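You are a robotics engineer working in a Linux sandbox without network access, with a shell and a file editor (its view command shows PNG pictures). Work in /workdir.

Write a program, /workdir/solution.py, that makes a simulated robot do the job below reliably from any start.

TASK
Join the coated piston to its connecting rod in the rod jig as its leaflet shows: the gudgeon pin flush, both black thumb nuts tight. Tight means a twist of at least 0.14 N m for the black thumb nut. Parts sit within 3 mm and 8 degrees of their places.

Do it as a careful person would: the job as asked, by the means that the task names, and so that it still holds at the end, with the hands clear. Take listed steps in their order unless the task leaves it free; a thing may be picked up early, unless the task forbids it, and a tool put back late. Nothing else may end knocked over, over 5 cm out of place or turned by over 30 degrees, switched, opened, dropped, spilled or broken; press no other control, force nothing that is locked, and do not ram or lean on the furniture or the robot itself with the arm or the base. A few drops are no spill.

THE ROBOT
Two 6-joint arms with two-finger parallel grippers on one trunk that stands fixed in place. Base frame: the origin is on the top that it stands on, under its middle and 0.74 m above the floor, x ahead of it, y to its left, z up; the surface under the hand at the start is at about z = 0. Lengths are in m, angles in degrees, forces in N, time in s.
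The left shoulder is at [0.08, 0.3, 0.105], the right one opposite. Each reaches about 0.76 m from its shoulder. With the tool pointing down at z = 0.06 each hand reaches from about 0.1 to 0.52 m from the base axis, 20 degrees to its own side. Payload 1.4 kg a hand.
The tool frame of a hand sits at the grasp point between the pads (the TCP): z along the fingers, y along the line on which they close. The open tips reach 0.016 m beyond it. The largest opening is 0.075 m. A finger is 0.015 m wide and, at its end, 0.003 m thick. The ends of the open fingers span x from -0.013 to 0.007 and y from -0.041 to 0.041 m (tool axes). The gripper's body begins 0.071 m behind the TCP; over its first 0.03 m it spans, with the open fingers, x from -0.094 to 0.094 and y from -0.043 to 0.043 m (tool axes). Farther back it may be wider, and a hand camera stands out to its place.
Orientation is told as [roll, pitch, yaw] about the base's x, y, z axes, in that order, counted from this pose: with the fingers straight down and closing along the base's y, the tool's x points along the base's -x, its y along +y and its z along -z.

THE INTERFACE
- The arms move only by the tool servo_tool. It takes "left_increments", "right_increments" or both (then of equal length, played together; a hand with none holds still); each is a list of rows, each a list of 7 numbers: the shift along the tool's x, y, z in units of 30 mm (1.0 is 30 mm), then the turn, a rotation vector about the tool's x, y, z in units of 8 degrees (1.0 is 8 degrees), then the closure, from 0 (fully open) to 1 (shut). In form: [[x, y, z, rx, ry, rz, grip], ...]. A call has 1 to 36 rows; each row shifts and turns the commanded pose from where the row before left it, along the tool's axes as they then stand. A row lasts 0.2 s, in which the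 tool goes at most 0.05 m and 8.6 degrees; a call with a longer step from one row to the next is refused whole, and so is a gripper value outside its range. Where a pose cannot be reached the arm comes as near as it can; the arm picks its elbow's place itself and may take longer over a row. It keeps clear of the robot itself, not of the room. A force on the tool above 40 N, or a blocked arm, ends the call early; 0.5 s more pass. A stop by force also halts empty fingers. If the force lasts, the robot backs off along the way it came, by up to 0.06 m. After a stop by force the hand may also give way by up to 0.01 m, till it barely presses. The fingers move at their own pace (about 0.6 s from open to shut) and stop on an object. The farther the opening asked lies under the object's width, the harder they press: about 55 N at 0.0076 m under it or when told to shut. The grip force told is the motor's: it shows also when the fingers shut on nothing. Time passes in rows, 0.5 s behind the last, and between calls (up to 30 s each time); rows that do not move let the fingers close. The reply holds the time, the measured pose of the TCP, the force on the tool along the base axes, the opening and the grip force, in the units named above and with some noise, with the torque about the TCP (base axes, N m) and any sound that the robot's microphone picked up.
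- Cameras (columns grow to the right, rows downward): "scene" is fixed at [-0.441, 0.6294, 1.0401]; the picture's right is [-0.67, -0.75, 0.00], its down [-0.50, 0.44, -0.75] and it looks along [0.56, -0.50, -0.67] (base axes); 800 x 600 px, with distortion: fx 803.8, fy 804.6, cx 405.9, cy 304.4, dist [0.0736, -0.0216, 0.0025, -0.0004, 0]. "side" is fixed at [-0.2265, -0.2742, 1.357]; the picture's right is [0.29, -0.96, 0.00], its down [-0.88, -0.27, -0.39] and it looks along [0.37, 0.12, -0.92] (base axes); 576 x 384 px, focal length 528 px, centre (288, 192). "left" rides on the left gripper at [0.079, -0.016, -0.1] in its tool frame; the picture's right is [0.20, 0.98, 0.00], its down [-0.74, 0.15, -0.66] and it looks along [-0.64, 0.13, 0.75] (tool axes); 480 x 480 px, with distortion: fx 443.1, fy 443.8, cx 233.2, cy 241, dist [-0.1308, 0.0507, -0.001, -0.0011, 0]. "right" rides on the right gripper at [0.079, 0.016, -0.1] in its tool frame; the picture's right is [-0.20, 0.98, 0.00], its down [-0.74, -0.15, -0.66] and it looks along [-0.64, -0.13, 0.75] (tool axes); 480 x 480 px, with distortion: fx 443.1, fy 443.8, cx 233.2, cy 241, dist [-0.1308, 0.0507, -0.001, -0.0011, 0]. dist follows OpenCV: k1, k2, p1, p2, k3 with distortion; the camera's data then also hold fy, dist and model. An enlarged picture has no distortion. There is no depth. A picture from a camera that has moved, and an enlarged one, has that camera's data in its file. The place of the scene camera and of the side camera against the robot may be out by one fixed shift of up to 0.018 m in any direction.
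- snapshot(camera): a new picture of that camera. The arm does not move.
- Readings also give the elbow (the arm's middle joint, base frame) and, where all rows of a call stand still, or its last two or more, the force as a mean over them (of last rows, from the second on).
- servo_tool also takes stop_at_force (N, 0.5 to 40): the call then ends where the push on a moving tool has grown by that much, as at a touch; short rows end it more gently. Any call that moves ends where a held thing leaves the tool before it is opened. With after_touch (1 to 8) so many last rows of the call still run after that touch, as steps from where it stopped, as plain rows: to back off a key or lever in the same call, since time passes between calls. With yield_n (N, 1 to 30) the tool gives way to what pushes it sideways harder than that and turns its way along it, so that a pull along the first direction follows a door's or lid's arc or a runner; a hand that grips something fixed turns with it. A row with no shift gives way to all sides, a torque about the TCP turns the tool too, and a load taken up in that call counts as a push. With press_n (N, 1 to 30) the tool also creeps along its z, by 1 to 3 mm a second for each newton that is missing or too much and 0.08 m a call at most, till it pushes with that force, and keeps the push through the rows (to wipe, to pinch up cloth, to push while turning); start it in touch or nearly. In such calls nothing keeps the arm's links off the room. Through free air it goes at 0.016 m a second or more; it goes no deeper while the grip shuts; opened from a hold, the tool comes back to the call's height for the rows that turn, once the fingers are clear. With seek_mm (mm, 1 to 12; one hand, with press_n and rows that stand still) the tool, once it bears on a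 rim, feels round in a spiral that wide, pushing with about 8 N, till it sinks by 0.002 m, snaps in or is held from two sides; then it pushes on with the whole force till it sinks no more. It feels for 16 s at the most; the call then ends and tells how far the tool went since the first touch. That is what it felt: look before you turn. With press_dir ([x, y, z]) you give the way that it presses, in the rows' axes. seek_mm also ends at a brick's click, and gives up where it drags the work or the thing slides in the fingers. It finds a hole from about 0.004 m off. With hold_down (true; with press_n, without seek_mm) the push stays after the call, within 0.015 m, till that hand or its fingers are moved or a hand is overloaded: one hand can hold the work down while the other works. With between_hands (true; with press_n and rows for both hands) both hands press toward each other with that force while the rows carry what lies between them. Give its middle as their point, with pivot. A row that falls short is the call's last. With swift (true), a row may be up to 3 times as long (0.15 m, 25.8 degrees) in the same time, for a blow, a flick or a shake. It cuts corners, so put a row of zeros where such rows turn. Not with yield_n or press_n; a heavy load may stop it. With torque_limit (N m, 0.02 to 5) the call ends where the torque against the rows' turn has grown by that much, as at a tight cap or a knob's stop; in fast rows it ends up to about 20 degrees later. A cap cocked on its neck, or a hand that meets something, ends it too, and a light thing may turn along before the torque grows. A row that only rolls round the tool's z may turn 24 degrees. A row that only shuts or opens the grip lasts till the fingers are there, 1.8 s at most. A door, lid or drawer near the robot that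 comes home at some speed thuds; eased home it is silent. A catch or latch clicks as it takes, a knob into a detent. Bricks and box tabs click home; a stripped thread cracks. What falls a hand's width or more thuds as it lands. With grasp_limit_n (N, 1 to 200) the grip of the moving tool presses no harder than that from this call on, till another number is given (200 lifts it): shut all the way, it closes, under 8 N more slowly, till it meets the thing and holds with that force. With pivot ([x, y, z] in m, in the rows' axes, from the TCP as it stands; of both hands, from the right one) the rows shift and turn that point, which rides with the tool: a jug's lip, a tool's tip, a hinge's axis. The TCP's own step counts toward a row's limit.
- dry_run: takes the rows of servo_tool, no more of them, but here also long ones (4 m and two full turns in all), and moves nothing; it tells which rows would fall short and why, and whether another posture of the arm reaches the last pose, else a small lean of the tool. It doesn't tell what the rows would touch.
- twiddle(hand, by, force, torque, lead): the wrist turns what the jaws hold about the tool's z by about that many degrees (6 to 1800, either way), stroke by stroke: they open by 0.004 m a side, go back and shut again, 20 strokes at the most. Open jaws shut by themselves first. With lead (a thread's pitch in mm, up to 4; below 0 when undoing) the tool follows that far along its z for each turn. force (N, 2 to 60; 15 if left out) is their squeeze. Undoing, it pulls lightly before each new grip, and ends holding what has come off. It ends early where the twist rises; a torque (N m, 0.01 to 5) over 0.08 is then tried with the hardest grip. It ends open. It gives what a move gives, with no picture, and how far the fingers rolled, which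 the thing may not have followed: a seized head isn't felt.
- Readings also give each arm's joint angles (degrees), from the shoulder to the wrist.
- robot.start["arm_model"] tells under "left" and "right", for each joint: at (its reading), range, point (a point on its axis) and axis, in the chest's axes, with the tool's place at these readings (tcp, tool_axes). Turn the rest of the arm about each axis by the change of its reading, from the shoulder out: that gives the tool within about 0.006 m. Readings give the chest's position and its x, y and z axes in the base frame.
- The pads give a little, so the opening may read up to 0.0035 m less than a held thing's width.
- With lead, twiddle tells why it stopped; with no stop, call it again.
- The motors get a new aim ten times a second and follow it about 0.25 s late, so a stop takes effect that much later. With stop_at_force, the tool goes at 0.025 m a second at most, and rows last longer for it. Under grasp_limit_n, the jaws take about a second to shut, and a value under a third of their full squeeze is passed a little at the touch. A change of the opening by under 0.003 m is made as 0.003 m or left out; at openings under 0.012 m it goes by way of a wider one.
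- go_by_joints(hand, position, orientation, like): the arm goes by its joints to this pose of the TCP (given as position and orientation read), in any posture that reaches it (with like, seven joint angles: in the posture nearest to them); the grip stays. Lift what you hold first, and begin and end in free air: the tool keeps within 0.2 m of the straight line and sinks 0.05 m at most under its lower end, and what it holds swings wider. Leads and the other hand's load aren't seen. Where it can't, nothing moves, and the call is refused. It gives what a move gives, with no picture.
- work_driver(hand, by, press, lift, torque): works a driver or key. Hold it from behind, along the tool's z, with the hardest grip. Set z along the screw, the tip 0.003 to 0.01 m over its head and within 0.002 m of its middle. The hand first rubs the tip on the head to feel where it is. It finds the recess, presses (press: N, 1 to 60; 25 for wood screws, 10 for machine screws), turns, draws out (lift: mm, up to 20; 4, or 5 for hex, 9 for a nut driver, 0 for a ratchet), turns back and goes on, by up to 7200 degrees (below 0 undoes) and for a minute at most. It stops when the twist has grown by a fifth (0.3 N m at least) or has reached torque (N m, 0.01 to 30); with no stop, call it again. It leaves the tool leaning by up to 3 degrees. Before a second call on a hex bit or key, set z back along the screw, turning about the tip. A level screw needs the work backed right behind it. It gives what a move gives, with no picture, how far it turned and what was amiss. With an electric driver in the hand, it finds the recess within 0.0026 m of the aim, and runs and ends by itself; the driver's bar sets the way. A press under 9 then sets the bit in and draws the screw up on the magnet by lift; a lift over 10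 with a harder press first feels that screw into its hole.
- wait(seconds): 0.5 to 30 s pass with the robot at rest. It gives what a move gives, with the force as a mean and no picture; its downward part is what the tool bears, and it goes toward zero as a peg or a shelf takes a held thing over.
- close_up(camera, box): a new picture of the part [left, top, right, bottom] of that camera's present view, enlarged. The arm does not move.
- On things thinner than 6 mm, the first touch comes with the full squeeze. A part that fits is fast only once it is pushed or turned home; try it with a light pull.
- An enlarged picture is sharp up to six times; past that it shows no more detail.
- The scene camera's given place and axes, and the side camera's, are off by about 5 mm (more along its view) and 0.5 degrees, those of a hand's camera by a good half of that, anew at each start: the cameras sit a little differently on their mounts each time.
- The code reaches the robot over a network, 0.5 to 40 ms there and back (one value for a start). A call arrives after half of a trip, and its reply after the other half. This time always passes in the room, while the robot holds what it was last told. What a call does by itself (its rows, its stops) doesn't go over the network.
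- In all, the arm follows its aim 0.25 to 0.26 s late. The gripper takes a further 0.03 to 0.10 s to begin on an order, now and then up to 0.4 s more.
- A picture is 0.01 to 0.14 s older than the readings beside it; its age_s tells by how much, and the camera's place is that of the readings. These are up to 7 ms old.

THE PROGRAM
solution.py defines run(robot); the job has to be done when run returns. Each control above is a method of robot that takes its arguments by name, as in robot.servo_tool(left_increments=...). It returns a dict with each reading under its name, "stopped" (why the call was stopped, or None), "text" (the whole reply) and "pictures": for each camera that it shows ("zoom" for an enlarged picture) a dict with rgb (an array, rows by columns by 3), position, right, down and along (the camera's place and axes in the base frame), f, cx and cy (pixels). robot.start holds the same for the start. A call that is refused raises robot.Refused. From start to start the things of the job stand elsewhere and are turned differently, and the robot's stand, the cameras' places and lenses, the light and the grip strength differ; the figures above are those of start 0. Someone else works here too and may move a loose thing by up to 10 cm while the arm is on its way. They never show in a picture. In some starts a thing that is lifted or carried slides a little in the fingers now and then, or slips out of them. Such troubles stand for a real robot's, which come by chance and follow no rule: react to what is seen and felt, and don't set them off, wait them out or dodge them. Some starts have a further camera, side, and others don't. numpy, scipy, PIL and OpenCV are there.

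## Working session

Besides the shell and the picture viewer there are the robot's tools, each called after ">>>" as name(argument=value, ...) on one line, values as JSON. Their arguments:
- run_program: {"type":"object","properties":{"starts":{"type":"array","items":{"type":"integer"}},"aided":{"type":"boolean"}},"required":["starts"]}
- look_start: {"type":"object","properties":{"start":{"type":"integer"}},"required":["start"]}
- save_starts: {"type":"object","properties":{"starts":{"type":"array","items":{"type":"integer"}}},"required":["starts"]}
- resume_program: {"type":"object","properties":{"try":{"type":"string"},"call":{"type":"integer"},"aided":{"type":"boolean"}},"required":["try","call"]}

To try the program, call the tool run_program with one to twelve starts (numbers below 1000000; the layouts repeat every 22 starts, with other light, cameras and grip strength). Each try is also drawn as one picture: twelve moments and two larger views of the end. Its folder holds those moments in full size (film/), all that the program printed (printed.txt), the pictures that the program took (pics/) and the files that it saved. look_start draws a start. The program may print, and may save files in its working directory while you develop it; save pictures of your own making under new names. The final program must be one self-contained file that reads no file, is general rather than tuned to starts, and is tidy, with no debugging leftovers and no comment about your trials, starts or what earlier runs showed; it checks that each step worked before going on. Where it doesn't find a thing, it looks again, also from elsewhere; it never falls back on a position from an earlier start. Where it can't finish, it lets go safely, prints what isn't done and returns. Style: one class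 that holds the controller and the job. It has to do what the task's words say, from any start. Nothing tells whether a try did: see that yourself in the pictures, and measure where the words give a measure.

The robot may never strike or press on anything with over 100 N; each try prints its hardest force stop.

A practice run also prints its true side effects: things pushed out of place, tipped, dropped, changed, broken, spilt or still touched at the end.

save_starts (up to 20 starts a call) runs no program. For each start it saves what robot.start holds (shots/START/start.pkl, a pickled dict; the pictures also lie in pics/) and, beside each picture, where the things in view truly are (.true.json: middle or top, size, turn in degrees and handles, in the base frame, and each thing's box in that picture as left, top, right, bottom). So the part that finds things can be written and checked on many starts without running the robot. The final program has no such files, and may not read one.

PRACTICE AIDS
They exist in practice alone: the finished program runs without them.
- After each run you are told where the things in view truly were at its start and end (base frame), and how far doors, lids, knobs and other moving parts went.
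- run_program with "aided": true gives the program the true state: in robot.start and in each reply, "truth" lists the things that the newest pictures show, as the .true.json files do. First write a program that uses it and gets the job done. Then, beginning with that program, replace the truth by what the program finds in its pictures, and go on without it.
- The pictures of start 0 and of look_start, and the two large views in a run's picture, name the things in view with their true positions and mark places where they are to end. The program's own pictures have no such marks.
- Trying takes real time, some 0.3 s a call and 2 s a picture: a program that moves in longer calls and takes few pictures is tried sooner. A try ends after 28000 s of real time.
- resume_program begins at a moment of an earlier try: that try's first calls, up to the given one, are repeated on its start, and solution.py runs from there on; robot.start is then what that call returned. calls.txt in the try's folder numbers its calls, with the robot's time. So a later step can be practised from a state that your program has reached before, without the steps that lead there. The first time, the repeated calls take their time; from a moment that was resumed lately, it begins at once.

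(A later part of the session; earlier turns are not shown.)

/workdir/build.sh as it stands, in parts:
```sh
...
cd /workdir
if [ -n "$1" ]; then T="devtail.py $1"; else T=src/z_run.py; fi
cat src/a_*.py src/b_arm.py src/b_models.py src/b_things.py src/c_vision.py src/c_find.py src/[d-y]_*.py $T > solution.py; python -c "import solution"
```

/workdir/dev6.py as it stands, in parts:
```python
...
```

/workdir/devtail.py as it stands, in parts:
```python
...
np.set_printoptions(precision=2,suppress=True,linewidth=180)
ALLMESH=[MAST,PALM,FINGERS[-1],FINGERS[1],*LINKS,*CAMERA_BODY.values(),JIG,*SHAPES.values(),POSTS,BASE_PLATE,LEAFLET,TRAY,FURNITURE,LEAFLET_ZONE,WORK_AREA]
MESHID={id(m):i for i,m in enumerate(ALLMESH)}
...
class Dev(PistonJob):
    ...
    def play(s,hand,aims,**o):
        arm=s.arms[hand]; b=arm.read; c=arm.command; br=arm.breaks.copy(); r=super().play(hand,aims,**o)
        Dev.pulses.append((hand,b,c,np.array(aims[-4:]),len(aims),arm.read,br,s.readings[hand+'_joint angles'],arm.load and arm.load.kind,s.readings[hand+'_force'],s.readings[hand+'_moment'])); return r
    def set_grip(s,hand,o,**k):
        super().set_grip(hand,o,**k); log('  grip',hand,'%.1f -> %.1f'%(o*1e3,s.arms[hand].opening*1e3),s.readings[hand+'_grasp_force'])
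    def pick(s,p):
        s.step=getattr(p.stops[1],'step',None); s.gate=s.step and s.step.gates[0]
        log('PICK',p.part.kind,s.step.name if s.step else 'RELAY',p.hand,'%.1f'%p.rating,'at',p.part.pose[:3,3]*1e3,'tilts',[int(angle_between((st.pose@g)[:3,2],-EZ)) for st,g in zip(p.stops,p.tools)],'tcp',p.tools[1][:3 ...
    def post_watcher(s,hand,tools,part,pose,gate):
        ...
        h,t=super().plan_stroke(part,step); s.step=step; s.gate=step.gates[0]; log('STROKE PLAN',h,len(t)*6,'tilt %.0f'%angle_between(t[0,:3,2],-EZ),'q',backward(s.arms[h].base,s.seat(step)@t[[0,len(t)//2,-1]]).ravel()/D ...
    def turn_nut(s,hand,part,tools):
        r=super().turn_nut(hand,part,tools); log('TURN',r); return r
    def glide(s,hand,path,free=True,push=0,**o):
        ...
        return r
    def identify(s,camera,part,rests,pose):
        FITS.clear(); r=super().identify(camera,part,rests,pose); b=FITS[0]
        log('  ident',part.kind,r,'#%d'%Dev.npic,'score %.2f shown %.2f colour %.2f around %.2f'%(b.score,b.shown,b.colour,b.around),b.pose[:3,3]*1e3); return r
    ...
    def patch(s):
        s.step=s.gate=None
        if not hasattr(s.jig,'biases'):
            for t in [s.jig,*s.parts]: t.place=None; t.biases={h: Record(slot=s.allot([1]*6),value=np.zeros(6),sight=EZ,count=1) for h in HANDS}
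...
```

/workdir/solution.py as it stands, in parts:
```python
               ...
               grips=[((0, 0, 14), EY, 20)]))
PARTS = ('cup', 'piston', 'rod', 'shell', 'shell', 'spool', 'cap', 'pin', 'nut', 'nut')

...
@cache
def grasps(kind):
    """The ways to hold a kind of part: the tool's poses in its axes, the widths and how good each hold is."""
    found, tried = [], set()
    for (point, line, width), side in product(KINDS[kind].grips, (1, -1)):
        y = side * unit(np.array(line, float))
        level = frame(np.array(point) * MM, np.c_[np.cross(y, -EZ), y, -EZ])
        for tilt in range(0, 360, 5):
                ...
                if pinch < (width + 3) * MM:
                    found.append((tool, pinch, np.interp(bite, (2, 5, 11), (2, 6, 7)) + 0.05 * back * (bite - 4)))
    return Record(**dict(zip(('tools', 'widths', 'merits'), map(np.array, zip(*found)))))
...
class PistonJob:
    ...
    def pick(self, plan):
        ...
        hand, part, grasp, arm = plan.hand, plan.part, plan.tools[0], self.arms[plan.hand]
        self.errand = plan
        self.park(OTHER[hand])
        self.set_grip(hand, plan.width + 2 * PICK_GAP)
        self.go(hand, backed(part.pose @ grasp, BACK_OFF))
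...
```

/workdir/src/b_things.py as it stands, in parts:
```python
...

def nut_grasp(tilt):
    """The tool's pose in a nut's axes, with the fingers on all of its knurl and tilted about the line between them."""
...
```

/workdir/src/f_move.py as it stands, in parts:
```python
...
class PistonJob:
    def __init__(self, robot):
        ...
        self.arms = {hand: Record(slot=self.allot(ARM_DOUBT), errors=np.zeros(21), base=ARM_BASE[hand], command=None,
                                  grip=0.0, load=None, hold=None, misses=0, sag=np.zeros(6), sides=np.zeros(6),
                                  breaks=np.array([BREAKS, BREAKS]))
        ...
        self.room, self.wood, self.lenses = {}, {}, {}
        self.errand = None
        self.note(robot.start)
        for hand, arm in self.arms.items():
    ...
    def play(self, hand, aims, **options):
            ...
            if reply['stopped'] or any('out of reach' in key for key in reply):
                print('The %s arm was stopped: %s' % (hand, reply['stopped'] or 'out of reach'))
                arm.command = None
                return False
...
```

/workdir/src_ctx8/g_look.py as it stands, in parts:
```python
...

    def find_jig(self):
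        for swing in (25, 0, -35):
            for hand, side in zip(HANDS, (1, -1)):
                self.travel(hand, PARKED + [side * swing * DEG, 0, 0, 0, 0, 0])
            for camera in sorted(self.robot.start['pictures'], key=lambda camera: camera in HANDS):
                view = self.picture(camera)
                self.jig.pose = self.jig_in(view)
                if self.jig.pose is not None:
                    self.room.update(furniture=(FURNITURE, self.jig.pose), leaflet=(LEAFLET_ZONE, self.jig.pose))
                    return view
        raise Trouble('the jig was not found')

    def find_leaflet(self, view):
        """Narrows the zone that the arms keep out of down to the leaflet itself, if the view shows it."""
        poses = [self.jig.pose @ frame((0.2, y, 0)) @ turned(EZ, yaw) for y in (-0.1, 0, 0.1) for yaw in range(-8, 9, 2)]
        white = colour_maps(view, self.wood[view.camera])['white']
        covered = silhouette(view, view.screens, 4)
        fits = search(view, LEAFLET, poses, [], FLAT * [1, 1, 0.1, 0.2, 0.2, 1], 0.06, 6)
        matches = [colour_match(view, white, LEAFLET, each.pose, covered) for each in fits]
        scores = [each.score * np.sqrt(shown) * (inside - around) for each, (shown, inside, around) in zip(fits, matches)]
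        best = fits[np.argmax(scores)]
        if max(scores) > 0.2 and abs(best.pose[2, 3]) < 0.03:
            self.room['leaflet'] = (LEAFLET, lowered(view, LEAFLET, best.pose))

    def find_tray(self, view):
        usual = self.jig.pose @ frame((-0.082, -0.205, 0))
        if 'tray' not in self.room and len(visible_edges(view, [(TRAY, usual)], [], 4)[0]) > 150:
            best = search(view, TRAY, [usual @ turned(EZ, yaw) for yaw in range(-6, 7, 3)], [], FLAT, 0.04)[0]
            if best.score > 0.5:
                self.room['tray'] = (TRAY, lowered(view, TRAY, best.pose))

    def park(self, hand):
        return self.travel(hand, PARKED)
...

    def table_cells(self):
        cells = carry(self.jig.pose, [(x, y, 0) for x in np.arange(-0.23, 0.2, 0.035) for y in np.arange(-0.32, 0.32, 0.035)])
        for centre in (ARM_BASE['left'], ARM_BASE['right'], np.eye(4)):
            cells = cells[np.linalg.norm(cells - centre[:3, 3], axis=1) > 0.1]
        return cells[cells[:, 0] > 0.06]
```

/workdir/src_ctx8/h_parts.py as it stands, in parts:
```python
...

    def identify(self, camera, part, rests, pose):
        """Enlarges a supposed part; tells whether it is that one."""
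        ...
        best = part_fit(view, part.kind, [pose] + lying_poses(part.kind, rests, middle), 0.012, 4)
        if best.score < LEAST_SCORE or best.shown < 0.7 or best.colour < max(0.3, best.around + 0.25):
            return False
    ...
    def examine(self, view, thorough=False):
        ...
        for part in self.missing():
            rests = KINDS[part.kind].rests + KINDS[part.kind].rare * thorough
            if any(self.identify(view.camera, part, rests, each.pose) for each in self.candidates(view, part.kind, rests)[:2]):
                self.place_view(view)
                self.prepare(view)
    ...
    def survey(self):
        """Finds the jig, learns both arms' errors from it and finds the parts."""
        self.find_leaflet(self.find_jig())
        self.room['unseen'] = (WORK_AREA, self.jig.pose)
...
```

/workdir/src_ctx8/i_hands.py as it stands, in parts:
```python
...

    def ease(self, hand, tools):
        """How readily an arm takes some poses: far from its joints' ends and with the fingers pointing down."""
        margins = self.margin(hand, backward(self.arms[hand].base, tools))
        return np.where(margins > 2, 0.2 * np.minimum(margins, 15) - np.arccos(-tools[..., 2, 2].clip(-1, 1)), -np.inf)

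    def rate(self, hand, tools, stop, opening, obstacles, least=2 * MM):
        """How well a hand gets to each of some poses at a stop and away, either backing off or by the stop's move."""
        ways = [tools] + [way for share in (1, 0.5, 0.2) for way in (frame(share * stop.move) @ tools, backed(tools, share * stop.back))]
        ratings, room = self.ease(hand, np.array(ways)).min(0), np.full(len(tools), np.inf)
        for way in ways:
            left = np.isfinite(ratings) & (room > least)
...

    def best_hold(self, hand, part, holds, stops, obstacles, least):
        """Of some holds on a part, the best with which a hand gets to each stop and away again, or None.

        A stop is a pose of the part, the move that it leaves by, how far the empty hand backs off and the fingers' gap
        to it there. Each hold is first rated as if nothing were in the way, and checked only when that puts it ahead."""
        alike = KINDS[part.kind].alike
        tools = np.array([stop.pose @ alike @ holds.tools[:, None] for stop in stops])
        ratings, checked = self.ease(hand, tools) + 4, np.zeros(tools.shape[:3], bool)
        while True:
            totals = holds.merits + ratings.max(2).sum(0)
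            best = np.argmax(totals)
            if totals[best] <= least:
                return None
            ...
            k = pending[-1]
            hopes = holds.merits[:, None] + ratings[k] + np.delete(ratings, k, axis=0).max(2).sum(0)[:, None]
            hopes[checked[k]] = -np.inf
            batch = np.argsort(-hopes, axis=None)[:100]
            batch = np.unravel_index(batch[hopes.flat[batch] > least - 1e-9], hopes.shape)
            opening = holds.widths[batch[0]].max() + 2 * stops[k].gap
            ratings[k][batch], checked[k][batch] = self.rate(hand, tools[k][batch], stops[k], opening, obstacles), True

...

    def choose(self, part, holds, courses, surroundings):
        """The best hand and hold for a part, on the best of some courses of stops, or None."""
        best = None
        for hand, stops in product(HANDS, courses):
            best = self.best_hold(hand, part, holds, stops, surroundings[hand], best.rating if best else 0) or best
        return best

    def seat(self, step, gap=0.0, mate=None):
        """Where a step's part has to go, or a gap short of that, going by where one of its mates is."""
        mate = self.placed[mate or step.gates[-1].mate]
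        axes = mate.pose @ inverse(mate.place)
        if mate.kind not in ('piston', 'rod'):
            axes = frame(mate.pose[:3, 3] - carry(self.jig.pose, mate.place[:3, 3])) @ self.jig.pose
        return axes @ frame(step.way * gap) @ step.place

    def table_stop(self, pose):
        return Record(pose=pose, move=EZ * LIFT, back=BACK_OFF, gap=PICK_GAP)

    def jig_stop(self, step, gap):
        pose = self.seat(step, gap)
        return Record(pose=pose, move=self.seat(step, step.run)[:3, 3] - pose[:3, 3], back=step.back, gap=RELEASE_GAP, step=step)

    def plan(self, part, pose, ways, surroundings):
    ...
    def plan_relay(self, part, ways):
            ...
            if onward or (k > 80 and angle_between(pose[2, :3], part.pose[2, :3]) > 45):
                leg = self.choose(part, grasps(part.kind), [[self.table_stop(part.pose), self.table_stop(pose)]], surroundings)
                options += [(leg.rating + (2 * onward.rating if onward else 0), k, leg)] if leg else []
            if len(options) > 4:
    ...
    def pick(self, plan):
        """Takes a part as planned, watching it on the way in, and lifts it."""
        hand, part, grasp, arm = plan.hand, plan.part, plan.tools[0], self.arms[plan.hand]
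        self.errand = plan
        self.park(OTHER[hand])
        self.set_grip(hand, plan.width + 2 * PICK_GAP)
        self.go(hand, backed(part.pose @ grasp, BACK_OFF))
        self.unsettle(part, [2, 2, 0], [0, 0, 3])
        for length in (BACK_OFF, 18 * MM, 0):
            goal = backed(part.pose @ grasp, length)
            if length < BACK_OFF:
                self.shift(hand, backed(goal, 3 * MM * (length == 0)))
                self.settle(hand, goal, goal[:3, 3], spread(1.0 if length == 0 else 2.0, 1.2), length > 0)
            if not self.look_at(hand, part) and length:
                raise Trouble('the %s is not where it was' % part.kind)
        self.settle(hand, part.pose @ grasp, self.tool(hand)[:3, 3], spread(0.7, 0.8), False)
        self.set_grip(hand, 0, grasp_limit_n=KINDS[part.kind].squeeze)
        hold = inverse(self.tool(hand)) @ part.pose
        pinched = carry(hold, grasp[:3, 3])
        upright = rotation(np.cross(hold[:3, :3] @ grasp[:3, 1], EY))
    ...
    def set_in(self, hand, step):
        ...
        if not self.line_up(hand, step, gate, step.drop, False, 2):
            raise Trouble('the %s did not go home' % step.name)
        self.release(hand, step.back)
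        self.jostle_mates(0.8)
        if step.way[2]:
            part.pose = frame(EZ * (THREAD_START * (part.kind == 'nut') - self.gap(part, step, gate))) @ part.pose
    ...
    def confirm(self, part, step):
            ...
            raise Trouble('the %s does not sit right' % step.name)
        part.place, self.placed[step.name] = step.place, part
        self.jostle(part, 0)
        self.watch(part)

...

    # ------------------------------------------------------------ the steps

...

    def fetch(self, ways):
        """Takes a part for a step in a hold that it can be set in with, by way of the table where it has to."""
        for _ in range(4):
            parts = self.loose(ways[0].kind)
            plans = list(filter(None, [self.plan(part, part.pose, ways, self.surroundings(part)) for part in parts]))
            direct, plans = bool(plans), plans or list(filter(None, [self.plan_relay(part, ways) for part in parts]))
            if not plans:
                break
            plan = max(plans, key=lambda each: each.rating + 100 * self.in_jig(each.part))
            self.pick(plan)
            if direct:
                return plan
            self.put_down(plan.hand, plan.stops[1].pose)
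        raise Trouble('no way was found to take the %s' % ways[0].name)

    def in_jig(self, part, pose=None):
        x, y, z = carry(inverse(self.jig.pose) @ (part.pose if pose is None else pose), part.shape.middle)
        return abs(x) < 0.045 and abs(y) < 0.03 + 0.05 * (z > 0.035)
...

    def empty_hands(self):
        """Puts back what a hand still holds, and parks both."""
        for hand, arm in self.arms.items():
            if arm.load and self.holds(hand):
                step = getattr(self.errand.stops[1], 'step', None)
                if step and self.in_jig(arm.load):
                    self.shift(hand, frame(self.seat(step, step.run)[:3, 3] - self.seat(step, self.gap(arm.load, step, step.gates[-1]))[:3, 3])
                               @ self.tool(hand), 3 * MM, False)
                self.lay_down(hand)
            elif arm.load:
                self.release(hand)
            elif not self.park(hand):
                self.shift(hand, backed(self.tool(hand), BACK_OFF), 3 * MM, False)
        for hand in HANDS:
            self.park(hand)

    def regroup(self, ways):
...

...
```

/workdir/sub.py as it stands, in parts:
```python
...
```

```bash
cd /workdir && cat > e2.py <<'EOF'
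from sub import *
# retries vary
cut('i_hands',"    def ease(","    def rate(",'''    def ease(self, hand, tools):
        """How readily an arm takes some poses: far from its joints' ends, with the fingers pointing down, and unlike
        those with which the present step has gone wrong."""
        margins = self.margin(hand, backward(self.arms[hand].base, tools))
        ratings = 0.2 * np.minimum(margins, 15) - np.arccos(-tools[..., 2, 2].clip(-1, 1))
        for failed in self.arms[hand].failures:
            ratings -= np.sum(tools[..., :3, :3] * failed[:3, :3], axis=(-1, -2)) > 1 + 2 * np.cos(15 * DEG)
        return np.where(margins > 2, ratings, -np.inf)

''')
sub('i_hands',"opening, obstacles, least=2 * MM):","opening, obstacles, least):")
sub('i_hands',"obstacles, least):\n        \"\"\"Of some holds","obstacles, beaten, least):\n        \"\"\"Of some holds")
sub('i_hands',"if totals[best] <= least:","if totals[best] <= beaten:")
sub('i_hands',"hopes.flat[batch] > least - 1e-9","hopes.flat[batch] > beaten - 1e-9")
sub('i_hands',"            ratings[k][batch], checked[k][batch] = self.rate(hand, tools[k][batch], stops[k], opening, obstacles), True",
"            ratings[k][batch] = self.rate(hand, tools[k][batch], stops[k], opening, obstacles, least)\n            checked[k][batch] = True")
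cut('i_hands',"    def choose(","    def table_stop(",'''    def choose(self, part, holds, courses, surroundings):
        """The best hand and hold for a part, on the best of some courses of stops, or None."""
        best = None
        for hand, stops in product(HANDS, courses):
            best = self.best_hold(hand, part, holds, stops, surroundings[hand], best.rating if best else 0, self.least) or best
        return best

    def seat(self, step, gap=0.0, mate=None):
        """Where a step's part has to go, or a gap short of that, going by where one of its mates is."""
        mate = self.placed[mate or step.gates[-1].mate]
        guide = self.placed.get(GUIDES.get(mate.kind), mate)
        axes = guide.pose @ inverse(guide.place)
        return frame(mate.pose[:3, 3] - carry(axes, mate.place[:3, 3])) @ axes @ frame(step.way * gap) @ step.place

''')
sub('i_hands',"best.rating if best else 0, self.least) or best","best.rating if best else 0) or best")
sub('i_hands',"obstacles, beaten, least):","obstacles, beaten):")
sub('i_hands',"opening, obstacles, least)\n            checked","opening, obstacles, self.least_room)\n            checked")
sub('f_move',"misses=0, sag","misses=0, failures=[], sag")
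sub('f_move',"        self.errand = None\n","        self.errand, self.least_room = None, 2 * MM\n")
# pick
sub('i_hands',"""        self.settle(hand, part.pose @ grasp, self.tool(hand)[:3, 3], spread(0.7, 0.8), False)
""","""        self.settle(hand, part.pose @ grasp, self.tool(hand)[:3, 3], spread(0.7, 0.8), False)
        if np.linalg.norm((part.pose @ grasp - self.tool(hand))[:3, 3]) > 4 * MM:
            raise Trouble('the hand was held up on its way to the %s' % part.kind)
""")
sub('i_hands',"""            raise Trouble('the %s did not go home' % step.name)
""","""            raise Trouble('the %s did not go home' % step.name)
        if GUIDES.get(part.kind) == 'rod':
            self.line_up(hand, step, CENTRING, step.drop, False)
""")
sub('i_hands',"""        part.place, self.placed[step.name] = step.place, part
        self.jostle(part, 0)
""","""        part.place, self.placed[step.name], spot = step.place, part, part.pose[:3, 3]
        self.jostle(part, 0)
        part.pose[:3, 3] = spot
""")
cut('i_hands',"    def turn_nut(","    # ------------------------------------------------------------ the steps",'''    def turn_nut(self, hand, tools):
        """Takes a nut, turns it through the tool's poses and lets go; tells whether it got tight on the way."""
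        arm = self.arms[hand]
        self.set_grip(hand, 0, grasp_limit_n=NUT_SQUEEZE)
        held = abs(arm.opening - 19 * MM) < 3 * MM
        tight = held and not self.glide(hand, backward(arm.base, tools[1:]), False, torque_limit=TIGHT)
        tight = tight and 'torque' in str(self.readings['stopped']) and abs(arm.opening - 19 * MM) < 3 * MM
        self.set_grip(hand, NUT_OPENING)
        if not held:
            raise Trouble('the nut is not between the fingers')
        return tight

    def screw_down(self, part, step):
        """Turns a nut down its stud till it is seated and has stopped two strokes in a row by its twist.

        Each stroke is aimed between the stud and the stud's place in the jig, which keeps the rod upright."""
        hand, stroke = self.plan_stroke(part, step)
        arm, gate, lifted, stops = self.arms[hand], step.gates[0], frame(EZ * 3 * MM), 0
        tools = self.seat(step, self.gap(part, step, gate)) @ stroke
        self.park(OTHER[hand])
        self.set_grip(hand, NUT_OPENING)
        self.go(hand, lifted @ tools[np.argmax(np.abs(tools[:, :3, 1] @ self.jig.pose[:3, 1]))])
        self.post_watcher(hand, tools[::3], part, part.pose, gate)
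        for _ in range(STROKES):
            here = np.argmax(tools[:, :3, 0] @ self.tool(hand)[:3, 0])
            self.glide(hand, backward(arm.base, np.r_[lifted @ tools[here:0:-1], tools[:1]]))
            self.jostle_mates()
            self.unsettle(part, [0.3, 0.3, 0.6], 0.5)
            self.watch(part)
            gap = self.gap(part, step, gate)
            if not self.entered(part, step):
                break
            seat = self.seat(step, gap, 'jig')
            seat[:3, 3] += (self.seat(step, gap) - seat)[:3, 3] * [0.5, 0.5, 1]
            tools = seat @ stroke
            self.settle(hand, tools[0], carry(seat, part.shape.middle), spread(1.2, 1.5), False, 8)
            stops = stops + 1 if self.turn_nut(hand, tools) and gap < 1.5 * MM else 0
            if stops == 2:
                return self.shift(hand, lifted @ self.tool(hand), 3 * MM, False)
        raise Trouble('the %s did not get tight' % step.name)

''')
cut('i_hands',"    def fetch(","    def in_jig(",'''    def fetch(self, ways):
        """Takes a part for a step in a hold that it can be set in with, by way of the table where it has to."""
        for _ in range(4):
            parts = self.loose(ways[0].kind)
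            plans = list(filter(None, [self.plan(part, part.pose, ways, self.surroundings(part)) for part in parts]))
            direct, plans = bool(plans), plans or list(filter(None, [self.plan_relay(part, ways) for part in parts]))
            if not plans:
                break
            plan = max(plans, key=lambda each: each.rating + 100 * self.in_jig(each.part))
            self.pick(plan)
            if direct:
                return plan
            self.put_down(plan.hand, plan.stops[1].pose)
        self.least_room *= 0.6
        raise Trouble('no way was found to take the %s' % ways[0].name)

''')
cut('i_hands',"    def empty_hands(",None,'''    def empty_hands(self):
        """Puts back what a hand still holds, and parks both."""
        for hand, arm in self.arms.items():
            if arm.load and self.holds(hand):
                step = getattr(self.errand.stops[1], 'step', None)
                if step and self.in_jig(arm.load):
                    out = self.seat(step, step.run) - self.seat(step, self.gap(arm.load, step, step.gates[-1]))
                    self.shift(hand, frame(out[:3, 3]) @ self.tool(hand), 3 * MM, False)
                self.lay_down(hand)
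            elif arm.load:
                self.release(hand)
            elif self.clearance(hand, self.joints(hand)[None], self.obstacles(hand), arm.opening)[0] < 5 * MM:
                self.shift(hand, backed(self.tool(hand), BACK_OFF), 3 * MM, False)
        for hand in HANDS:
            self.park(hand)

    def shows_at(self, part, pose, step):
        """Tells whether a part can be seen at about some pose in the jig; if not, it counts as missing."""
        part.pose = pose
        self.unsettle(part, 2, 3, anew=True)
        if not self.inspect(part, step.gates[-1]):
            part.pose = None
        for hand in HANDS:
            self.park(hand)
        return part.pose is not None

    def regroup(self, ways):
        """After a mishap: empties the hands and finds the part that was being handled anew.

        It is looked for where it was last, then on the table, and then in its place, into which it may have fallen."""
        self.empty_hands()
        errand, self.errand = self.errand, None
        if not errand or errand.part.place is not None or errand.part.pose is None:
            return self.recover()
        part, last = errand.part, errand.part.pose
        self.arms[errand.hand].failures += [stop.pose @ tool for stop, tool in zip(errand.stops, errand.tools)]
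        inside, part.pose = self.in_jig(part), None
        if not (inside and self.shows_at(part, last, ways[0])):
            self.recover(last[:3, 3])
        if inside and part.pose is None and part.kind != 'pin':
            self.shows_at(part, self.seat(ways[0]), ways[0])

    def do(self, ways):
        """Carries out a step, starting afresh where something goes wrong; tells whether it is done."""
        self.least_room = 2 * MM
        for arm in self.arms.values():
            arm.failures = []
        for attempt in range(ATTEMPTS):
            try:
                if attempt:
                    self.regroup(ways)
                self.attempt(ways)
                return True
            except (Trouble, self.robot.Refused) as trouble:
                print('At the %s: %s.' % (ways[0].name, trouble))
        return False
''')
sub('f_move',"                print('The %s arm was stopped: %s' % (hand, reply['stopped'] or 'out of reach'))\n","")
# finding
sub('h_parts',"def identify(self, camera, part, rests, pose):","def identify(self, camera, part, rests, pose, least):")
sub('h_parts',"if best.score < LEAST_SCORE or best.shown < 0.7 or best.colour < max(0.3, best.around + 0.25):",
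"stands_out = best.colour > best.around + 0.25 or KINDS[part.kind].colour != 'white'\n        if best.score < least or best.shown < 0.7 or best.colour < 0.3 or not stands_out:")
sub('h_parts',"""            rests = KINDS[part.kind].rests + KINDS[part.kind].rare * thorough
            if any(self.identify(view.camera, part, rests, each.pose) for each in self.candidates(view, part.kind, rests)[:2]):
""","""            rests, least = KINDS[part.kind].rests + KINDS[part.kind].rare * thorough, LEAST_SCORE + 0.05 * (not thorough)
            if any(self.identify(view.camera, part, rests, each.pose, least)
                   for each in self.candidates(view, part.kind, rests)[:2]):
""")
sub('h_parts',"self.find_leaflet(self.find_jig())","self.find_jig()")
cut('g_look',"    def find_jig(","    def find_tray(",'''    def find_jig(self):
        """Finds the jig, and the leaflet beside it, from afar; the arms swing aside where they are in the way."""
        leaflet = None
        for swing in (25, 0, -35):
            for hand, side in zip(HANDS, (1, -1)):
                self.travel(hand, PARKED + [side * swing * DEG, 0, 0, 0, 0, 0])
            for camera in sorted(self.robot.start['pictures'], key=lambda camera: camera in HANDS):
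                if self.jig.pose is None or (leaflet is None and camera not in HANDS):
                    view = self.picture(camera)
                    jig = self.jig_in(view)
                    if jig is not None:
                        self.jig.pose, leaflet = jig, self.leaflet_in(view, jig)
            if self.jig.pose is not None:
                self.room['furniture'] = (FURNITURE, self.jig.pose)
                self.room['leaflet'] = (LEAFLET_ZONE, self.jig.pose) if leaflet is None else (LEAFLET_ROOM, leaflet)
            if leaflet is not None:
                break
        if self.jig.pose is None:
            raise Trouble('the jig was not found')

    def leaflet_in(self, view, jig):
        """The pose of the leaflet in a view from afar, or None."""
        poses = [jig @ frame((0.2, y, 0)) @ turned(EZ, yaw) for y in (-0.1, 0, 0.1) for yaw in range(-8, 9, 2)]
        white = colour_maps(view, self.wood[view.camera])['white']
        covered = silhouette(view, view.screens, 4)
        fits = search(view, LEAFLET, poses, [], FLAT * [1, 1, 0.1, 0.2, 0.2, 1], 0.06, 6)
        matches = [colour_match(view, white, LEAFLET, each.pose, covered) for each in fits]
        scores = [each.score * np.sqrt(shown) * (inside - around) for each, (shown, inside, around) in zip(fits, matches)]
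        best = fits[np.argmax(scores)]
        return lowered(view, LEAFLET, best.pose) if max(scores) > 0.2 and abs(best.pose[2, 3]) < 0.03 else None

''')
cut('g_look',"    def table_cells(",None,'''    def table_cells(self):
        """Spots of the table where a part may lie: not under the robot or the leaflet."""
        cells = carry(self.jig.pose, [(x, y, 0) for x in np.arange(-0.23, 0.27, 0.035) for y in np.arange(-0.32, 0.32, 0.035)])
        for centre in (ARM_BASE['left'], ARM_BASE['right'], np.eye(4)):
            cells = cells[np.linalg.norm(cells - centre[:3, 3], axis=1) > 0.1]
        leaflet, pose = self.room['leaflet']
        beyond = (carry(inverse(pose), cells)[:, :2] > leaflet.points[:, :2].min(0)).all(1)
        beyond &= carry(inverse(pose), cells)[:, 1] < leaflet.points[:, 1].max()
        return cells[(cells[:, 0] > 0.06) & ~beyond]
''')
sub('devtail.py',"LEAFLET_ZONE,WORK_AREA]","LEAFLET_ZONE,WORK_AREA,LEAFLET_ROOM]")
sub('devtail.py',"def identify(s,camera,part,rests,pose):\n        FITS.clear(); r=super().identify(camera,part,rests,pose)","def identify(s,camera,part,rests,pose,least):\n        FITS.clear(); r=super().identify(camera,part,rests,pose,least)")
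sub('devtail.py',"def turn_nut(s,hand,part,tools):\n        r=super().turn_nut(hand,part,tools)","def turn_nut(s,hand,tools):\n        r=super().turn_nut(hand,tools)")
sub('devtail.py',"        s.step=s.gate=None\n","        s.step=s.gate=None; s.least_room=2*MM\n        for a in s.arms.values(): a.failures=[]\n")
sub('devtail.py',"r=super().play(hand,aims,**o)\n","r=super().play(hand,aims,**o)\n        if not r and 'torque_limit' not in o: log('  STOPPED',hand,s.readings['stopped'],[k for k in s.readings if 'reach' in k])\n")
EOF
python e2.py && ./build.sh dev6.py && grep -n "lenses\[" src/*.py
```

```text
src/g_look.py:18:            self.lenses[camera] = Record(camera=camera, pose=view.pose, focal=view.focal, centre=view.centre, size=view.size)
src/g_look.py:20:            whole = self.lenses[camera]
src/g_look.py:243:        lens, shown = Record(**vars(self.lenses[hand])), np.zeros((len(options), len(cells)), bool)
```

```bash
cd /workdir && python - <<'EOF'
from sub import *
sub('g_look',"""                        self.jig.pose, leaflet = jig, self.leaflet_in(view, jig)
""","""                        leaflet = self.leaflet_in(view, jig)
                        self.jig.pose = jig if self.jig.pose is None or leaflet is not None else self.jig.pose
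""")
EOF
./build.sh dev6.py; sed -i 's/^    for a in j.arms.values(): a.read=PARKED.copy()/&\n    if j.room["leaflet"][0] is LEAFLET: j.room["leaflet"]=(LEAFLET_ROOM,j.room["leaflet"][1])/' t43.py; (python t43.py 26 1 4 > o1.txt 2>&1 &) ; python t43.py 26 5 7 > o2.txt 2>&1; sleep 20; cat o1.txt o2.txt | cut -c1-110
```

```text
1 cup  ('right', np.float64(16.8), [14, 15], [-3.0, 0.0, 22.0]) 7s
1 piston  ('left', np.float64(19.8), [19, 20], [-4.0, 0.0, 45.0]) 1s
1 rod RELAY ('left', np.float64(19.1), [0, 0], [0.0, 10.0, 27.0]) 2s
1 gudgeon pin  ('right', np.float64(18.9), [3, 30], [-5.0, 18.0, 9.0]) 25s
  push [0. 1. 0.] ('left', np.float64(9.4), array([ 0.  , -0.82, -0.57]), array([ 1., -0.,  0.]))
  push [-0. -1. -0.] ('right', np.float64(9.5), array([ 0.  ,  0.82, -0.57]), array([-1.,  0.,  0.]))
1 lower shell  ('right', np.float64(19.7), [19, 20], [-21.0, 0.0, -0.0]) 2s
1 journal  ('right', np.float64(21.7), [1, 20], [-4.0, 0.0, 3.0]) 0s
1 upper shell  ('right', np.float64(14.5), [25, 25], [14.0, 0.0, -26.0]) 1s
1 cap RELAY ('left', np.float64(20.0), [20, 20], [4.0, -0.0, 24.0]) 6s
1 near nut  ('right', np.float64(18.0), [14, 15], [-5.0, -3.0, 22.0]) 1s
1 far nut  ('right', np.float64(16.3), [15, 15], [-5.0, -3.0, 22.0]) 0s
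4 cup  ('right', np.float64(16.8), [14, 15], [-3.0, 0.0, 22.0]) 6s
4 piston  ('left', np.float64(19.4), [5, 5], [3.0, -0.0, 46.0]) 0s
4 rod  ('left', np.float64(13.3), [5, 95], [0.0, 8.0, 90.0]) 0s
4 gudgeon pin  ('right', np.float64(19.4), [1, 30], [-5.0, 18.0, 9.0]) 31s
  push [0. 1. 0.] ('left', np.float64(9.4), array([ 0.  , -0.82, -0.57]), array([ 1., -0.,  0.]))
  push [-0. -1. -0.] ('right', np.float64(8.9), array([-0.35,  0.71, -0.61]), array([ 0.87, -0.  , -0.5 ]))
4 lower shell  ('right', np.float64(19.5), [19, 20], [10.0, 0.0, -0.0]) 1s
4 journal  ('right', np.float64(19.8), [29, 20], [-4.0, 0.0, 3.0]) 0s
4 upper shell  ('right', np.float64(14.3), [30, 30], [15.0, 0.0, -25.0]) 1s
4 cap  ('right', np.float64(19.1), [24, 25], [24.0, 0.0, 20.0]) 1s
4 near nut  ('right', np.float64(18.0), [14, 15], [-4.0, -4.0, 22.0]) 1s
4 far nut  ('left', np.float64(17.3), [19, 20], [-3.0, 6.0, 21.0]) 0s
5 cup  ('right', np.float64(16.8), [14, 15], [-3.0, 0.0, 22.0]) 6s
5 piston  ('right', np.float64(21.7), [9, 10], [-4.0, 0.0, 45.0]) 1s
5 rod RELAY ('left', np.float64(17.6), [0, 0], [0.0, 10.0, 33.0]) 2s
5 gudgeon pin  ('right', np.float64(18.8), [1, 30], [-5.0, 18.0, 9.0]) 20s
  push [0. 1. 0.] ('left', np.float64(9.5), array([-0.3 , -0.94, -0.17]), array([ 0.5 , -0.  , -0.87]))
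  push [-0. -1. -0.] ('right', np.float64(9.2), array([ 0.  ,  0.64, -0.77]), array([ 1., -0.,  0.]))
5 lower shell  ('right', np.float64(19.9), [14, 15], [-21.0, 0.0, 0.0]) 1s
5 journal RELAY None 31s
5 upper shell  ('right', np.float64(14.7), [19, 20], [4.0, 0.0, -29.0]) 1s
5 cap RELAY ('right', np.float64(14.1), [36, 35], [7.0, 0.0, 31.0]) 19s
5 near nut  ('right', np.float64(18.1), [9, 10], [-5.0, -1.0, 22.0]) 0s
5 far nut  ('right', np.float64(17.5), [14, 15], [-6.0, 0.0, 22.0]) 0s
7 cup  ('right', np.float64(16.8), [14, 15], [-3.0, 0.0, 22.0]) 6s
7 piston  ('right', np.float64(20.8), [12, 10], [-4.0, 0.0, 45.0]) 0s
7 rod  ('left', np.float64(18.5), [1, 90], [0.0, 10.0, 88.0]) 0s
7 gudgeon pin  ('right', np.float64(19.4), [2, 30], [-5.0, 18.0, 9.0]) 19s
  push [0. 1. 0.] ('left', np.float64(9.4), array([ 0.  , -0.82, -0.57]), array([ 1., -0.,  0.]))
  push [-0. -1. -0.] ('right', np.float64(9.5), array([ 0.  ,  0.82, -0.57]), array([-1.,  0.,  0.]))
7 lower shell  ('right', np.float64(19.7), [20, 20], [10.0, 0.0, -0.0]) 1s
7 journal  ('right', np.float64(18.2), [46, 15], [-4.0, 0.0, 3.0]) 1s
7 upper shell  ('right', np.float64(14.5), [25, 25], [14.0, 0.0, -26.0]) 1s
7 cap  ('right', np.float64(19.3), [20, 20], [24.0, 0.0, 21.0]) 0s
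7 near nut  ('right', np.float64(18.4), [9, 10], [-4.0, -4.0, 22.0]) 1s
7 far nut  ('right', np.float64(18.0), [15, 15], [-6.0, -2.0, 22.0]) 0s
```

```bash
cd /workdir && cat > t65.py <<'EOF'
from off import *
j=ck(26,5,'lower_shell')
for a in j.arms.values(): a.read=PARKED.copy()
j.room["leaflet"]=(LEAFLET_ROOM,j.room["leaflet"][1])
ways=STEPS[5]; q=j.loose('spool')[0]; print('jig',j.jig.pose[:3,3],'spool',q.pose[:3,3],(inverse(j.jig.pose)@q.pose)[:3], j.arms['right'].base[:3,3])
for p in j.parts: print(p.kind,carry(inverse(j.jig.pose),p.pose[:3,3])*1e3)
for least in (2,1.2,.7,0.01):
    j.least_room=least*MM; t=time.time()
    p=j.choose(q,grasps('spool'),[[j.table_stop(q.pose)]],j.surroundings(q)); print(least,p and (p.hand,p.rating,angle_between((q.pose@p.tools[0])[:3,2],-EZ),backward(j.arms[p.hand].base,q.pose@p.tools[0])/DEG),time.time()-t)
    p=j.plan(q,q.pose,ways,j.surroundings(q)); print('  direct',p and (p.hand,p.rating))
EOF
python t65.py; grep -n "PICK spool\|TROUBLE" runs/026_start5/log.txt | cut -c1-200; ls runs/026_start5/film
```

```text
jig [ 0.35 -0.2   0.  ] spool [ 0.14 -0.43  0.02] [[-0.64 -0.77 -0.01 -0.21]
 [ 0.77 -0.64  0.01 -0.22]
 [-0.01  0.    1.    0.02]] [ 0.07 -0.3  -0.  ]
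cup [ 0.31 -0.1   9.43]
piston [ 0.65  0.14 11.78]
rod [ 0.18  0.56 40.96]
shell [ -0.82   0.17 114.38]
shell [  -8.35 -182.69    0.04]
spool [-214.76 -219.72   16.24]
cap [-66.53 -12.32   0.97]
pin [ 0.01  0.56 41.25]
nut [  99.34 -255.93    0.06]
nut [  39.2  -279.81    0.1 ]
2 None 0.9600973129272461
  direct None
1.2 None 0.32927632331848145
  direct None
0.7 None 0.3480210304260254
  direct None
0.01 ('right', np.float64(10.197636524436266), np.float64(24.295829859612205), array([-56.85,  11.88,  35.72,  66.54,  -2.86,  -6.03])) 0.3973257541656494
  direct ('right', np.float64(16.924474048759027))
452:PICK spool journal right 17.2 at [ 140.51 -425.36   16.24] tilts [24, 15] tcp [-5.56  0.    9.17] z [ 0.26  0.   -0.97] x [-0.97  0.   -0.26] way [0. 0. 1.] cpu 131
461:TROUBLE the spool is not in the hand
468:PICK spool journal right 17.9 at [ 138.92 -423.17   16.43] tilts [26, 15] tcp [-4.01  0.    3.38] z [ 0.26  0.   -0.97] x [-0.97  0.   -0.26] way [0. 0. 1.] cpu 134
477:TROUBLE the spool is not in the hand
482:PICK spool journal right 18.0 at [ 141.85 -422.44   16.36] tilts [25, 15] tcp [-4.01  0.    3.38] z [ 0.26  0.   -0.97] x [-0.97  0.   -0.26] way [0. 0. 1.] cpu 136
592:TROUBLE the cap is not in the hand
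00_0s.png
01_51s.png
02_120s.png
03_222s.png
04_349s.png
05_541s.png
06_794s.png
07_982s.png
08_1215s.png
09_1588s.png
10_1963s.png
11_2327s.png
```

```bash
cd /workdir && cat > e3.py <<'EOF'
from sub import *
sub('i_hands',"""        A stop is a pose of the part, the move that it leaves by, how far the empty hand backs off and the fingers' gap
        to it there. Each hold is first rated as if nothing were in the way, and checked only when that puts it ahead.\"\"\"
        alike = KINDS[part.kind].alike
        tools = np.array([stop.pose @ alike @ holds.tools[:, None] for stop in stops])
""","""        A stop is a pose of the part, the move that it leaves by, how far the empty hand backs off, the fingers' gap to it
        there and their skew. Each hold is first rated as if nothing were in the way, and checked when that puts it ahead.\"\"\"
        alike, merits = KINDS[part.kind].alike, holds.merits - 4 * (stops[0].skew is not SQUARE)
        tools = np.array([stop.pose @ alike @ holds.tools[:, None] @ stop.skew for stop in stops])
""")
sub('i_hands',"totals = holds.merits + ratings","totals = merits + ratings")
sub('i_hands',"hopes = holds.merits[:, None] +","hopes = merits[:, None] +")
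sub('i_hands',"""    def table_stop(self, pose):
        return Record(pose=pose, move=EZ * LIFT, back=BACK_OFF, gap=PICK_GAP)
""","""    def table_stop(self, pose, skew=SQUARE):
        return Record(pose=pose, move=EZ * LIFT, back=BACK_OFF, gap=PICK_GAP * (1 if skew is SQUARE else 1.6), skew=skew, step=None)
""")
sub('i_hands',"""        return Record(pose=pose, move=self.seat(step, step.run)[:3, 3] - pose[:3, 3], back=step.back, gap=RELEASE_GAP, step=step)
""","""        move = self.seat(step, step.run)[:3, 3] - pose[:3, 3]
        return Record(pose=pose, move=move, back=step.back, gap=RELEASE_GAP, skew=SQUARE, step=step)
""")
sub('i_hands',"""                leg = self.choose(part, grasps(part.kind), [[self.table_stop(part.pose), self.table_stop(pose)]], surroundings)
""","""                courses = [[self.table_stop(part.pose, skew), self.table_stop(pose)] for skew in SKEWS]
                leg = self.choose(part, grasps(part.kind), courses, surroundings)
""")
cut('i_hands',"        hand, part, grasp, arm = plan.hand","        self.set_grip(hand, 0, grasp_limit_n=KINDS",'''        hand, part, grasp, arm = plan.hand, plan.part, plan.tools[0], self.arms[plan.hand]
        self.errand, stance = plan, grasp @ plan.stops[0].skew
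        self.park(OTHER[hand])
        self.set_grip(hand, plan.width + 2 * plan.stops[0].gap)
        self.go(hand, backed(part.pose @ stance, BACK_OFF))
        self.unsettle(part, [2, 2, 0], [0, 0, 3])
        for length in (BACK_OFF, 18 * MM, 0):
            goal = backed(part.pose @ stance, length)
            if length < BACK_OFF:
                self.shift(hand, backed(goal, 3 * MM * (length == 0)))
                self.settle(hand, goal, goal[:3, 3], spread(1.0 if length == 0 else 2.0, 1.2), length > 0)
            if not self.look_at(hand, part) and length:
                raise Trouble('the %s is not where it was' % part.kind)
        self.settle(hand, part.pose @ stance, self.tool(hand)[:3, 3], spread(0.7, 0.8), False)
        if np.linalg.norm((part.pose @ stance - self.tool(hand))[:3, 3]) > 4 * MM:
            raise Trouble('the hand was held up on its way to the %s' % part.kind)
''')
sub('i_hands',"step = getattr(self.errand.stops[1], 'step', None)","step = self.errand.stops[1].step")
sub('i_hands',"+= [stop.pose @ tool for stop","+= [stop.pose @ tool @ stop.skew for stop")
sub('b_things',"def nut_grasp(","""# A part that is hemmed in can be taken with the fingers askew; it turns square as they shut.
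SQUARE = np.eye(4)
SKEWS = [SQUARE] + [turned(axis, angle) for axis in (EX, EZ) for angle in (15, -15)]


def nut_grasp(""")
sub('devtail.py',"'way',s.step and s.step.way,","'way',s.step and s.step.way,'SKEW'*(p.stops[0].skew is not SQUARE),")
EOF
python e3.py; ./build.sh dev6.py; cat >> t65.py <<'EOF'
j.least_room=2*MM; t=time.time(); p=j.plan_relay(q,ways); print(p and (p.hand,p.rating,rotation_vector(p.stops[0].skew)/DEG,p.stops[1].pose[:3,3]),time.time()-t)
EOF
python t65.py | tail -1
```

```text
None 101.21363258361816
```

```bash
cd /workdir && cat > t66.py <<'EOF'
from off import *
j=ck(26,5,'lower_shell')
for a in j.arms.values(): a.read=PARKED.copy()
j.room["leaflet"]=(LEAFLET_ROOM,j.room["leaflet"][1])
ways=STEPS[5]; q=j.loose('spool')[0]; S=j.surroundings(q); arm=j.arms['right']
G=grasps('spool'); print(len(G.tools))
for sk in SKEWS+[turned(EX,25),turned(EX,-25),turned(EZ,30),turned(EZ,-30),turned(EZ,90),turned(EZ,-90)]:
    T=(q.pose@ROUND_Y@G.tools[:,None]@sk).reshape(-1,4,4); T=T[T[:,2,2]<-.5]
    Q=backward(arm.base,T); m=j.margin('right',Q); ok=m>2
    Q2=backward(arm.base,backed(T,BACK_OFF)); ok2=j.margin('right',Q2)>2
    c=j.clearance('right',Q[ok&ok2],S['right'],.046,True) if (ok&ok2).any() else np.array([-1])
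    k=np.argmax(c); print(rotation_vector(sk)/DEG,ok.sum(),(ok&ok2).sum(),c[k]*1e3,Q[ok&ok2][k]/DEG if (ok&ok2).any() else '')
    if (ok&ok2).any():
        fr=link_frames(arm.base,Q[ok&ok2][k]); print('   links',[round(S['right'](carry(fr[i],LINK_POINTS[i]),5).min()*5e3,1) for i in LINK_POINTS],'wrist r',np.linalg.norm(fr[4][:2,3]-arm.base[:2,3]),'palm',S['right'](carry(fr[-1],cloud(PALM,8*MM)),5).min()*5e3,'cam',S['right'](carry(fr[-1],cloud(CAMERA_BODY['right'],8*MM)),5).min()*5e3)
EOF
python t66.py; python - <<'EOF'
import sys; sys.path.insert(0,'/workdir')
from PIL import Image
Image.open('/workdir/runs/026_start5/film/07_982s.png').save('/workdir/view/m.png')
EOF
```

```text
20
[0. 0. 0.] 228 179 1.099684848250677 [-56.77  11.61  34.2   68.33  -2.83  -5.95]
   links [np.float64(35.0), np.float64(35.0), np.float64(5.5), np.float64(11.6)] wrist r 0.2566716741493907 palm 5.7096368926639505 cam 35.00000000000001
[15.  0.  0.] 255 200 1.1607615513433955 [-47.27  17.57  32.23  70.17 -13.68   2.68]
   links [np.float64(35.0), np.float64(19.0), np.float64(5.8), np.float64(28.4)] wrist r 0.2666868966587095 palm 12.633415255864673 cam 35.00000000000001
[-15.   0.   0.] 223 180 0.8837083812696083 [-66.83  10.24  35.3   67.04   8.88 -15.84]
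   links [np.float64(35.0), np.float64(35.0), np.float64(4.4), np.float64(5.7)] wrist r 0.25295056839752733 palm 2.2645060230378466 cam 35.00000000000001
[ 0.  0. 15.] 228 182 0.881045578670557 [-59.68   6.99  36.44  65.6   -3.25   6.06]
   links [np.float64(35.0), np.float64(35.0), np.float64(4.4), np.float64(16.4)] wrist r 0.24718305243664596 palm 3.2576019594606676 cam 35.00000000000001
[  0.   0. -15.] 237 186 0.9223240138089296 [-53.87  21.87  27.72  74.64  -2.19 -17.98]
   links [np.float64(35.0), np.float64(11.0), np.float64(4.6), np.float64(6.4)] wrist r 0.28122284572613293 palm 9.571019498174806 cam 35.00000000000001
[25.  0.  0.] 306 233 1.625503721605401 [-40.84  13.76  36.37  67.78 -21.     9.18]
   links [np.float64(35.0), np.float64(35.0), np.float64(8.3), np.float64(35.0)] wrist r 0.2512819823854168 palm 26.731933344055275 cam 35.00000000000001
[-25.   0.   0.] 233 184 0.761073274046477 [-72.98  13.14  33.81  70.2   15.76 -22.29]
   links [np.float64(35.0), np.float64(29.9), np.float64(3.8), np.float64(3.8)] wrist r 0.25734056990317644 palm 2.438028642403588 cam 35.00000000000001
[ 0.  0. 30.] 226 178 1.1008340004001602 [-62.52   5.88  38.27  64.71  -4.17  18.38]
   links [np.float64(35.0), np.float64(35.0), np.float64(5.5), np.float64(15.8)] wrist r 0.24071647447679462 palm 8.651244203789979 cam 35.00000000000001
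[  0.   0. -30.] 267 211 3.524584511641171 [-52.39 -11.16  49.78  55.67  -0.3  -32.19]
   links [np.float64(35.0), np.float64(35.0), np.float64(17.6), np.float64(35.0)] wrist r 0.1922565757493493 palm 35.00000000000001 cam 35.00000000000001
[ 0.  0. 90.] 395 304 7.0 [-44.3  -27.14  56.94  59.51  -0.21 -84.12]
   links [np.float64(35.0), np.float64(35.0), np.float64(35.0), np.float64(35.0)] wrist r 0.1428723818924721 palm 35.00000000000001 cam 35.00000000000001
[  0.   0. -90.] 397 303 7.0 [-83.65 -32.94  60.5   53.41   5.77  56.97]
   links [np.float64(35.0), np.float64(35.0), np.float64(35.0), np.float64(35.0)] wrist r 0.1330359320830135 palm 35.00000000000001 cam 35.00000000000001
```

View /workdir/view/m.png

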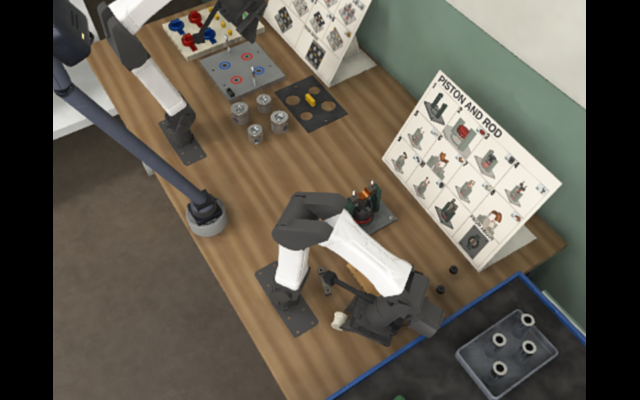

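```bash
cd /workdir && cat > e4.py <<'EOF'
import re
from sub import *
# undo e3 by running its substitutions backwards
s=open('e3.py').read()
calls=[]
exec(s.replace('from sub import *',''),dict(sub=lambda f,a,b:calls.append((f,a,b)),cut=lambda *a:None))
for f,a,b in calls[::-1]:
    if 'errand.stops[1].step' not in b: sub(f,b,a)
sub('i_hands',"move=EZ * LIFT, back=BACK_OFF, gap=PICK_GAP)","move=EZ * LIFT, back=BACK_OFF, gap=PICK_GAP, step=None)")
sub('i_hands',"self.errand, stance = plan, grasp @ plan.stops[0].skew","self.errand = plan")
sub('i_hands',"part.pose @ stance","part.pose @ grasp")
sub('i_hands',"2 * plan.stops[0].gap","2 * PICK_GAP")
sub('i_hands',"""        return Record(pose=pose, move=self.seat(step, step.run)[:3, 3] - pose[:3, 3], back=step.back, gap=RELEASE_GAP, step=step)
""","""        move = self.seat(step, step.run)[:3, 3] - pose[:3, 3]
        return Record(pose=pose, move=move, back=step.back, gap=RELEASE_GAP, step=step)
""")
sub('i_hands',"""                leg = self.choose(part, grasps(part.kind), [[self.table_stop(part.pose), self.table_stop(pose)]], surroundings)
""","""                courses = [[self.table_stop(part.pose), self.table_stop(pose)]]
                leg = self.choose(part, grasps(part.kind, True), courses, surroundings)
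""")
sub('b_things',"PARTS = ('cup'","""# Poorer grips, for moving a part on the table when it is hemmed in.
SPARE_GRIPS = dict(pin=[((0, 0, 0), EY, 49)], shell=[((0, 9.4, -3), EX, 39)], spool=[((0, 13, 0), EX, 32)])
PARTS = ('cup'""")
sub('b_things',"def grasps(kind):","def grasps(kind, spare=False):")
sub('b_things',"""    found, tried = [], set()
    for (point, line, width), side in product(KINDS[kind].grips, (1, -1)):
""","""    found, tried = [], set()
    grips = [(*grip, 0) for grip in KINDS[kind].grips] + [(*grip, 4) for grip in SPARE_GRIPS.get(kind, []) * spare]
    for (point, line, width, penalty), side in product(grips, (1, -1)):
""")
sub('b_things',"                    found.append((tool, pinch, np.interp(bite, (2, 5, 11), (2, 6, 7)) + 0.05 * back * (bite - 4)))",
"                    merit = np.interp(bite, (2, 5, 11), (2, 6, 7)) + 0.05 * back * (bite - 4) - penalty\n                    found.append((tool, pinch, merit))")
EOF
python e4.py; ./build.sh dev6.py; grep -n "skew\|SQUARE\|SKEW" solution.py; sed -i 's/,rotation_vector(p.stops\[0\].skew)\/DEG/,p.tools[0][:3,1],p.width/' t65.py; python t65.py | tail -1; python -c "
from solution import *
for k in KINDS: print(k,len(grasps(k).tools),len(grasps(k,True).tools),np.unique((grasps(k,True).widths*1e3).round()))"
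```

```text
('right', np.float64(18.037477580689938), array([1., 0., 0.]), np.float64(0.03210000000000004), array([ 0.3 , -0.03,  0.02])) 35.122891902923584
cup 720 720 [58.]
piston 2160 2160 [52.]
rod 1494 1494 [20. 21. 22. 23. 24. 61.]
pin 720 740 [16. 49.]
shell 3600 5040 [21. 39.]
spool 20 740 [31. 32.]
cap 2060 2060 [16.]
nut 720 720 [20.]
```

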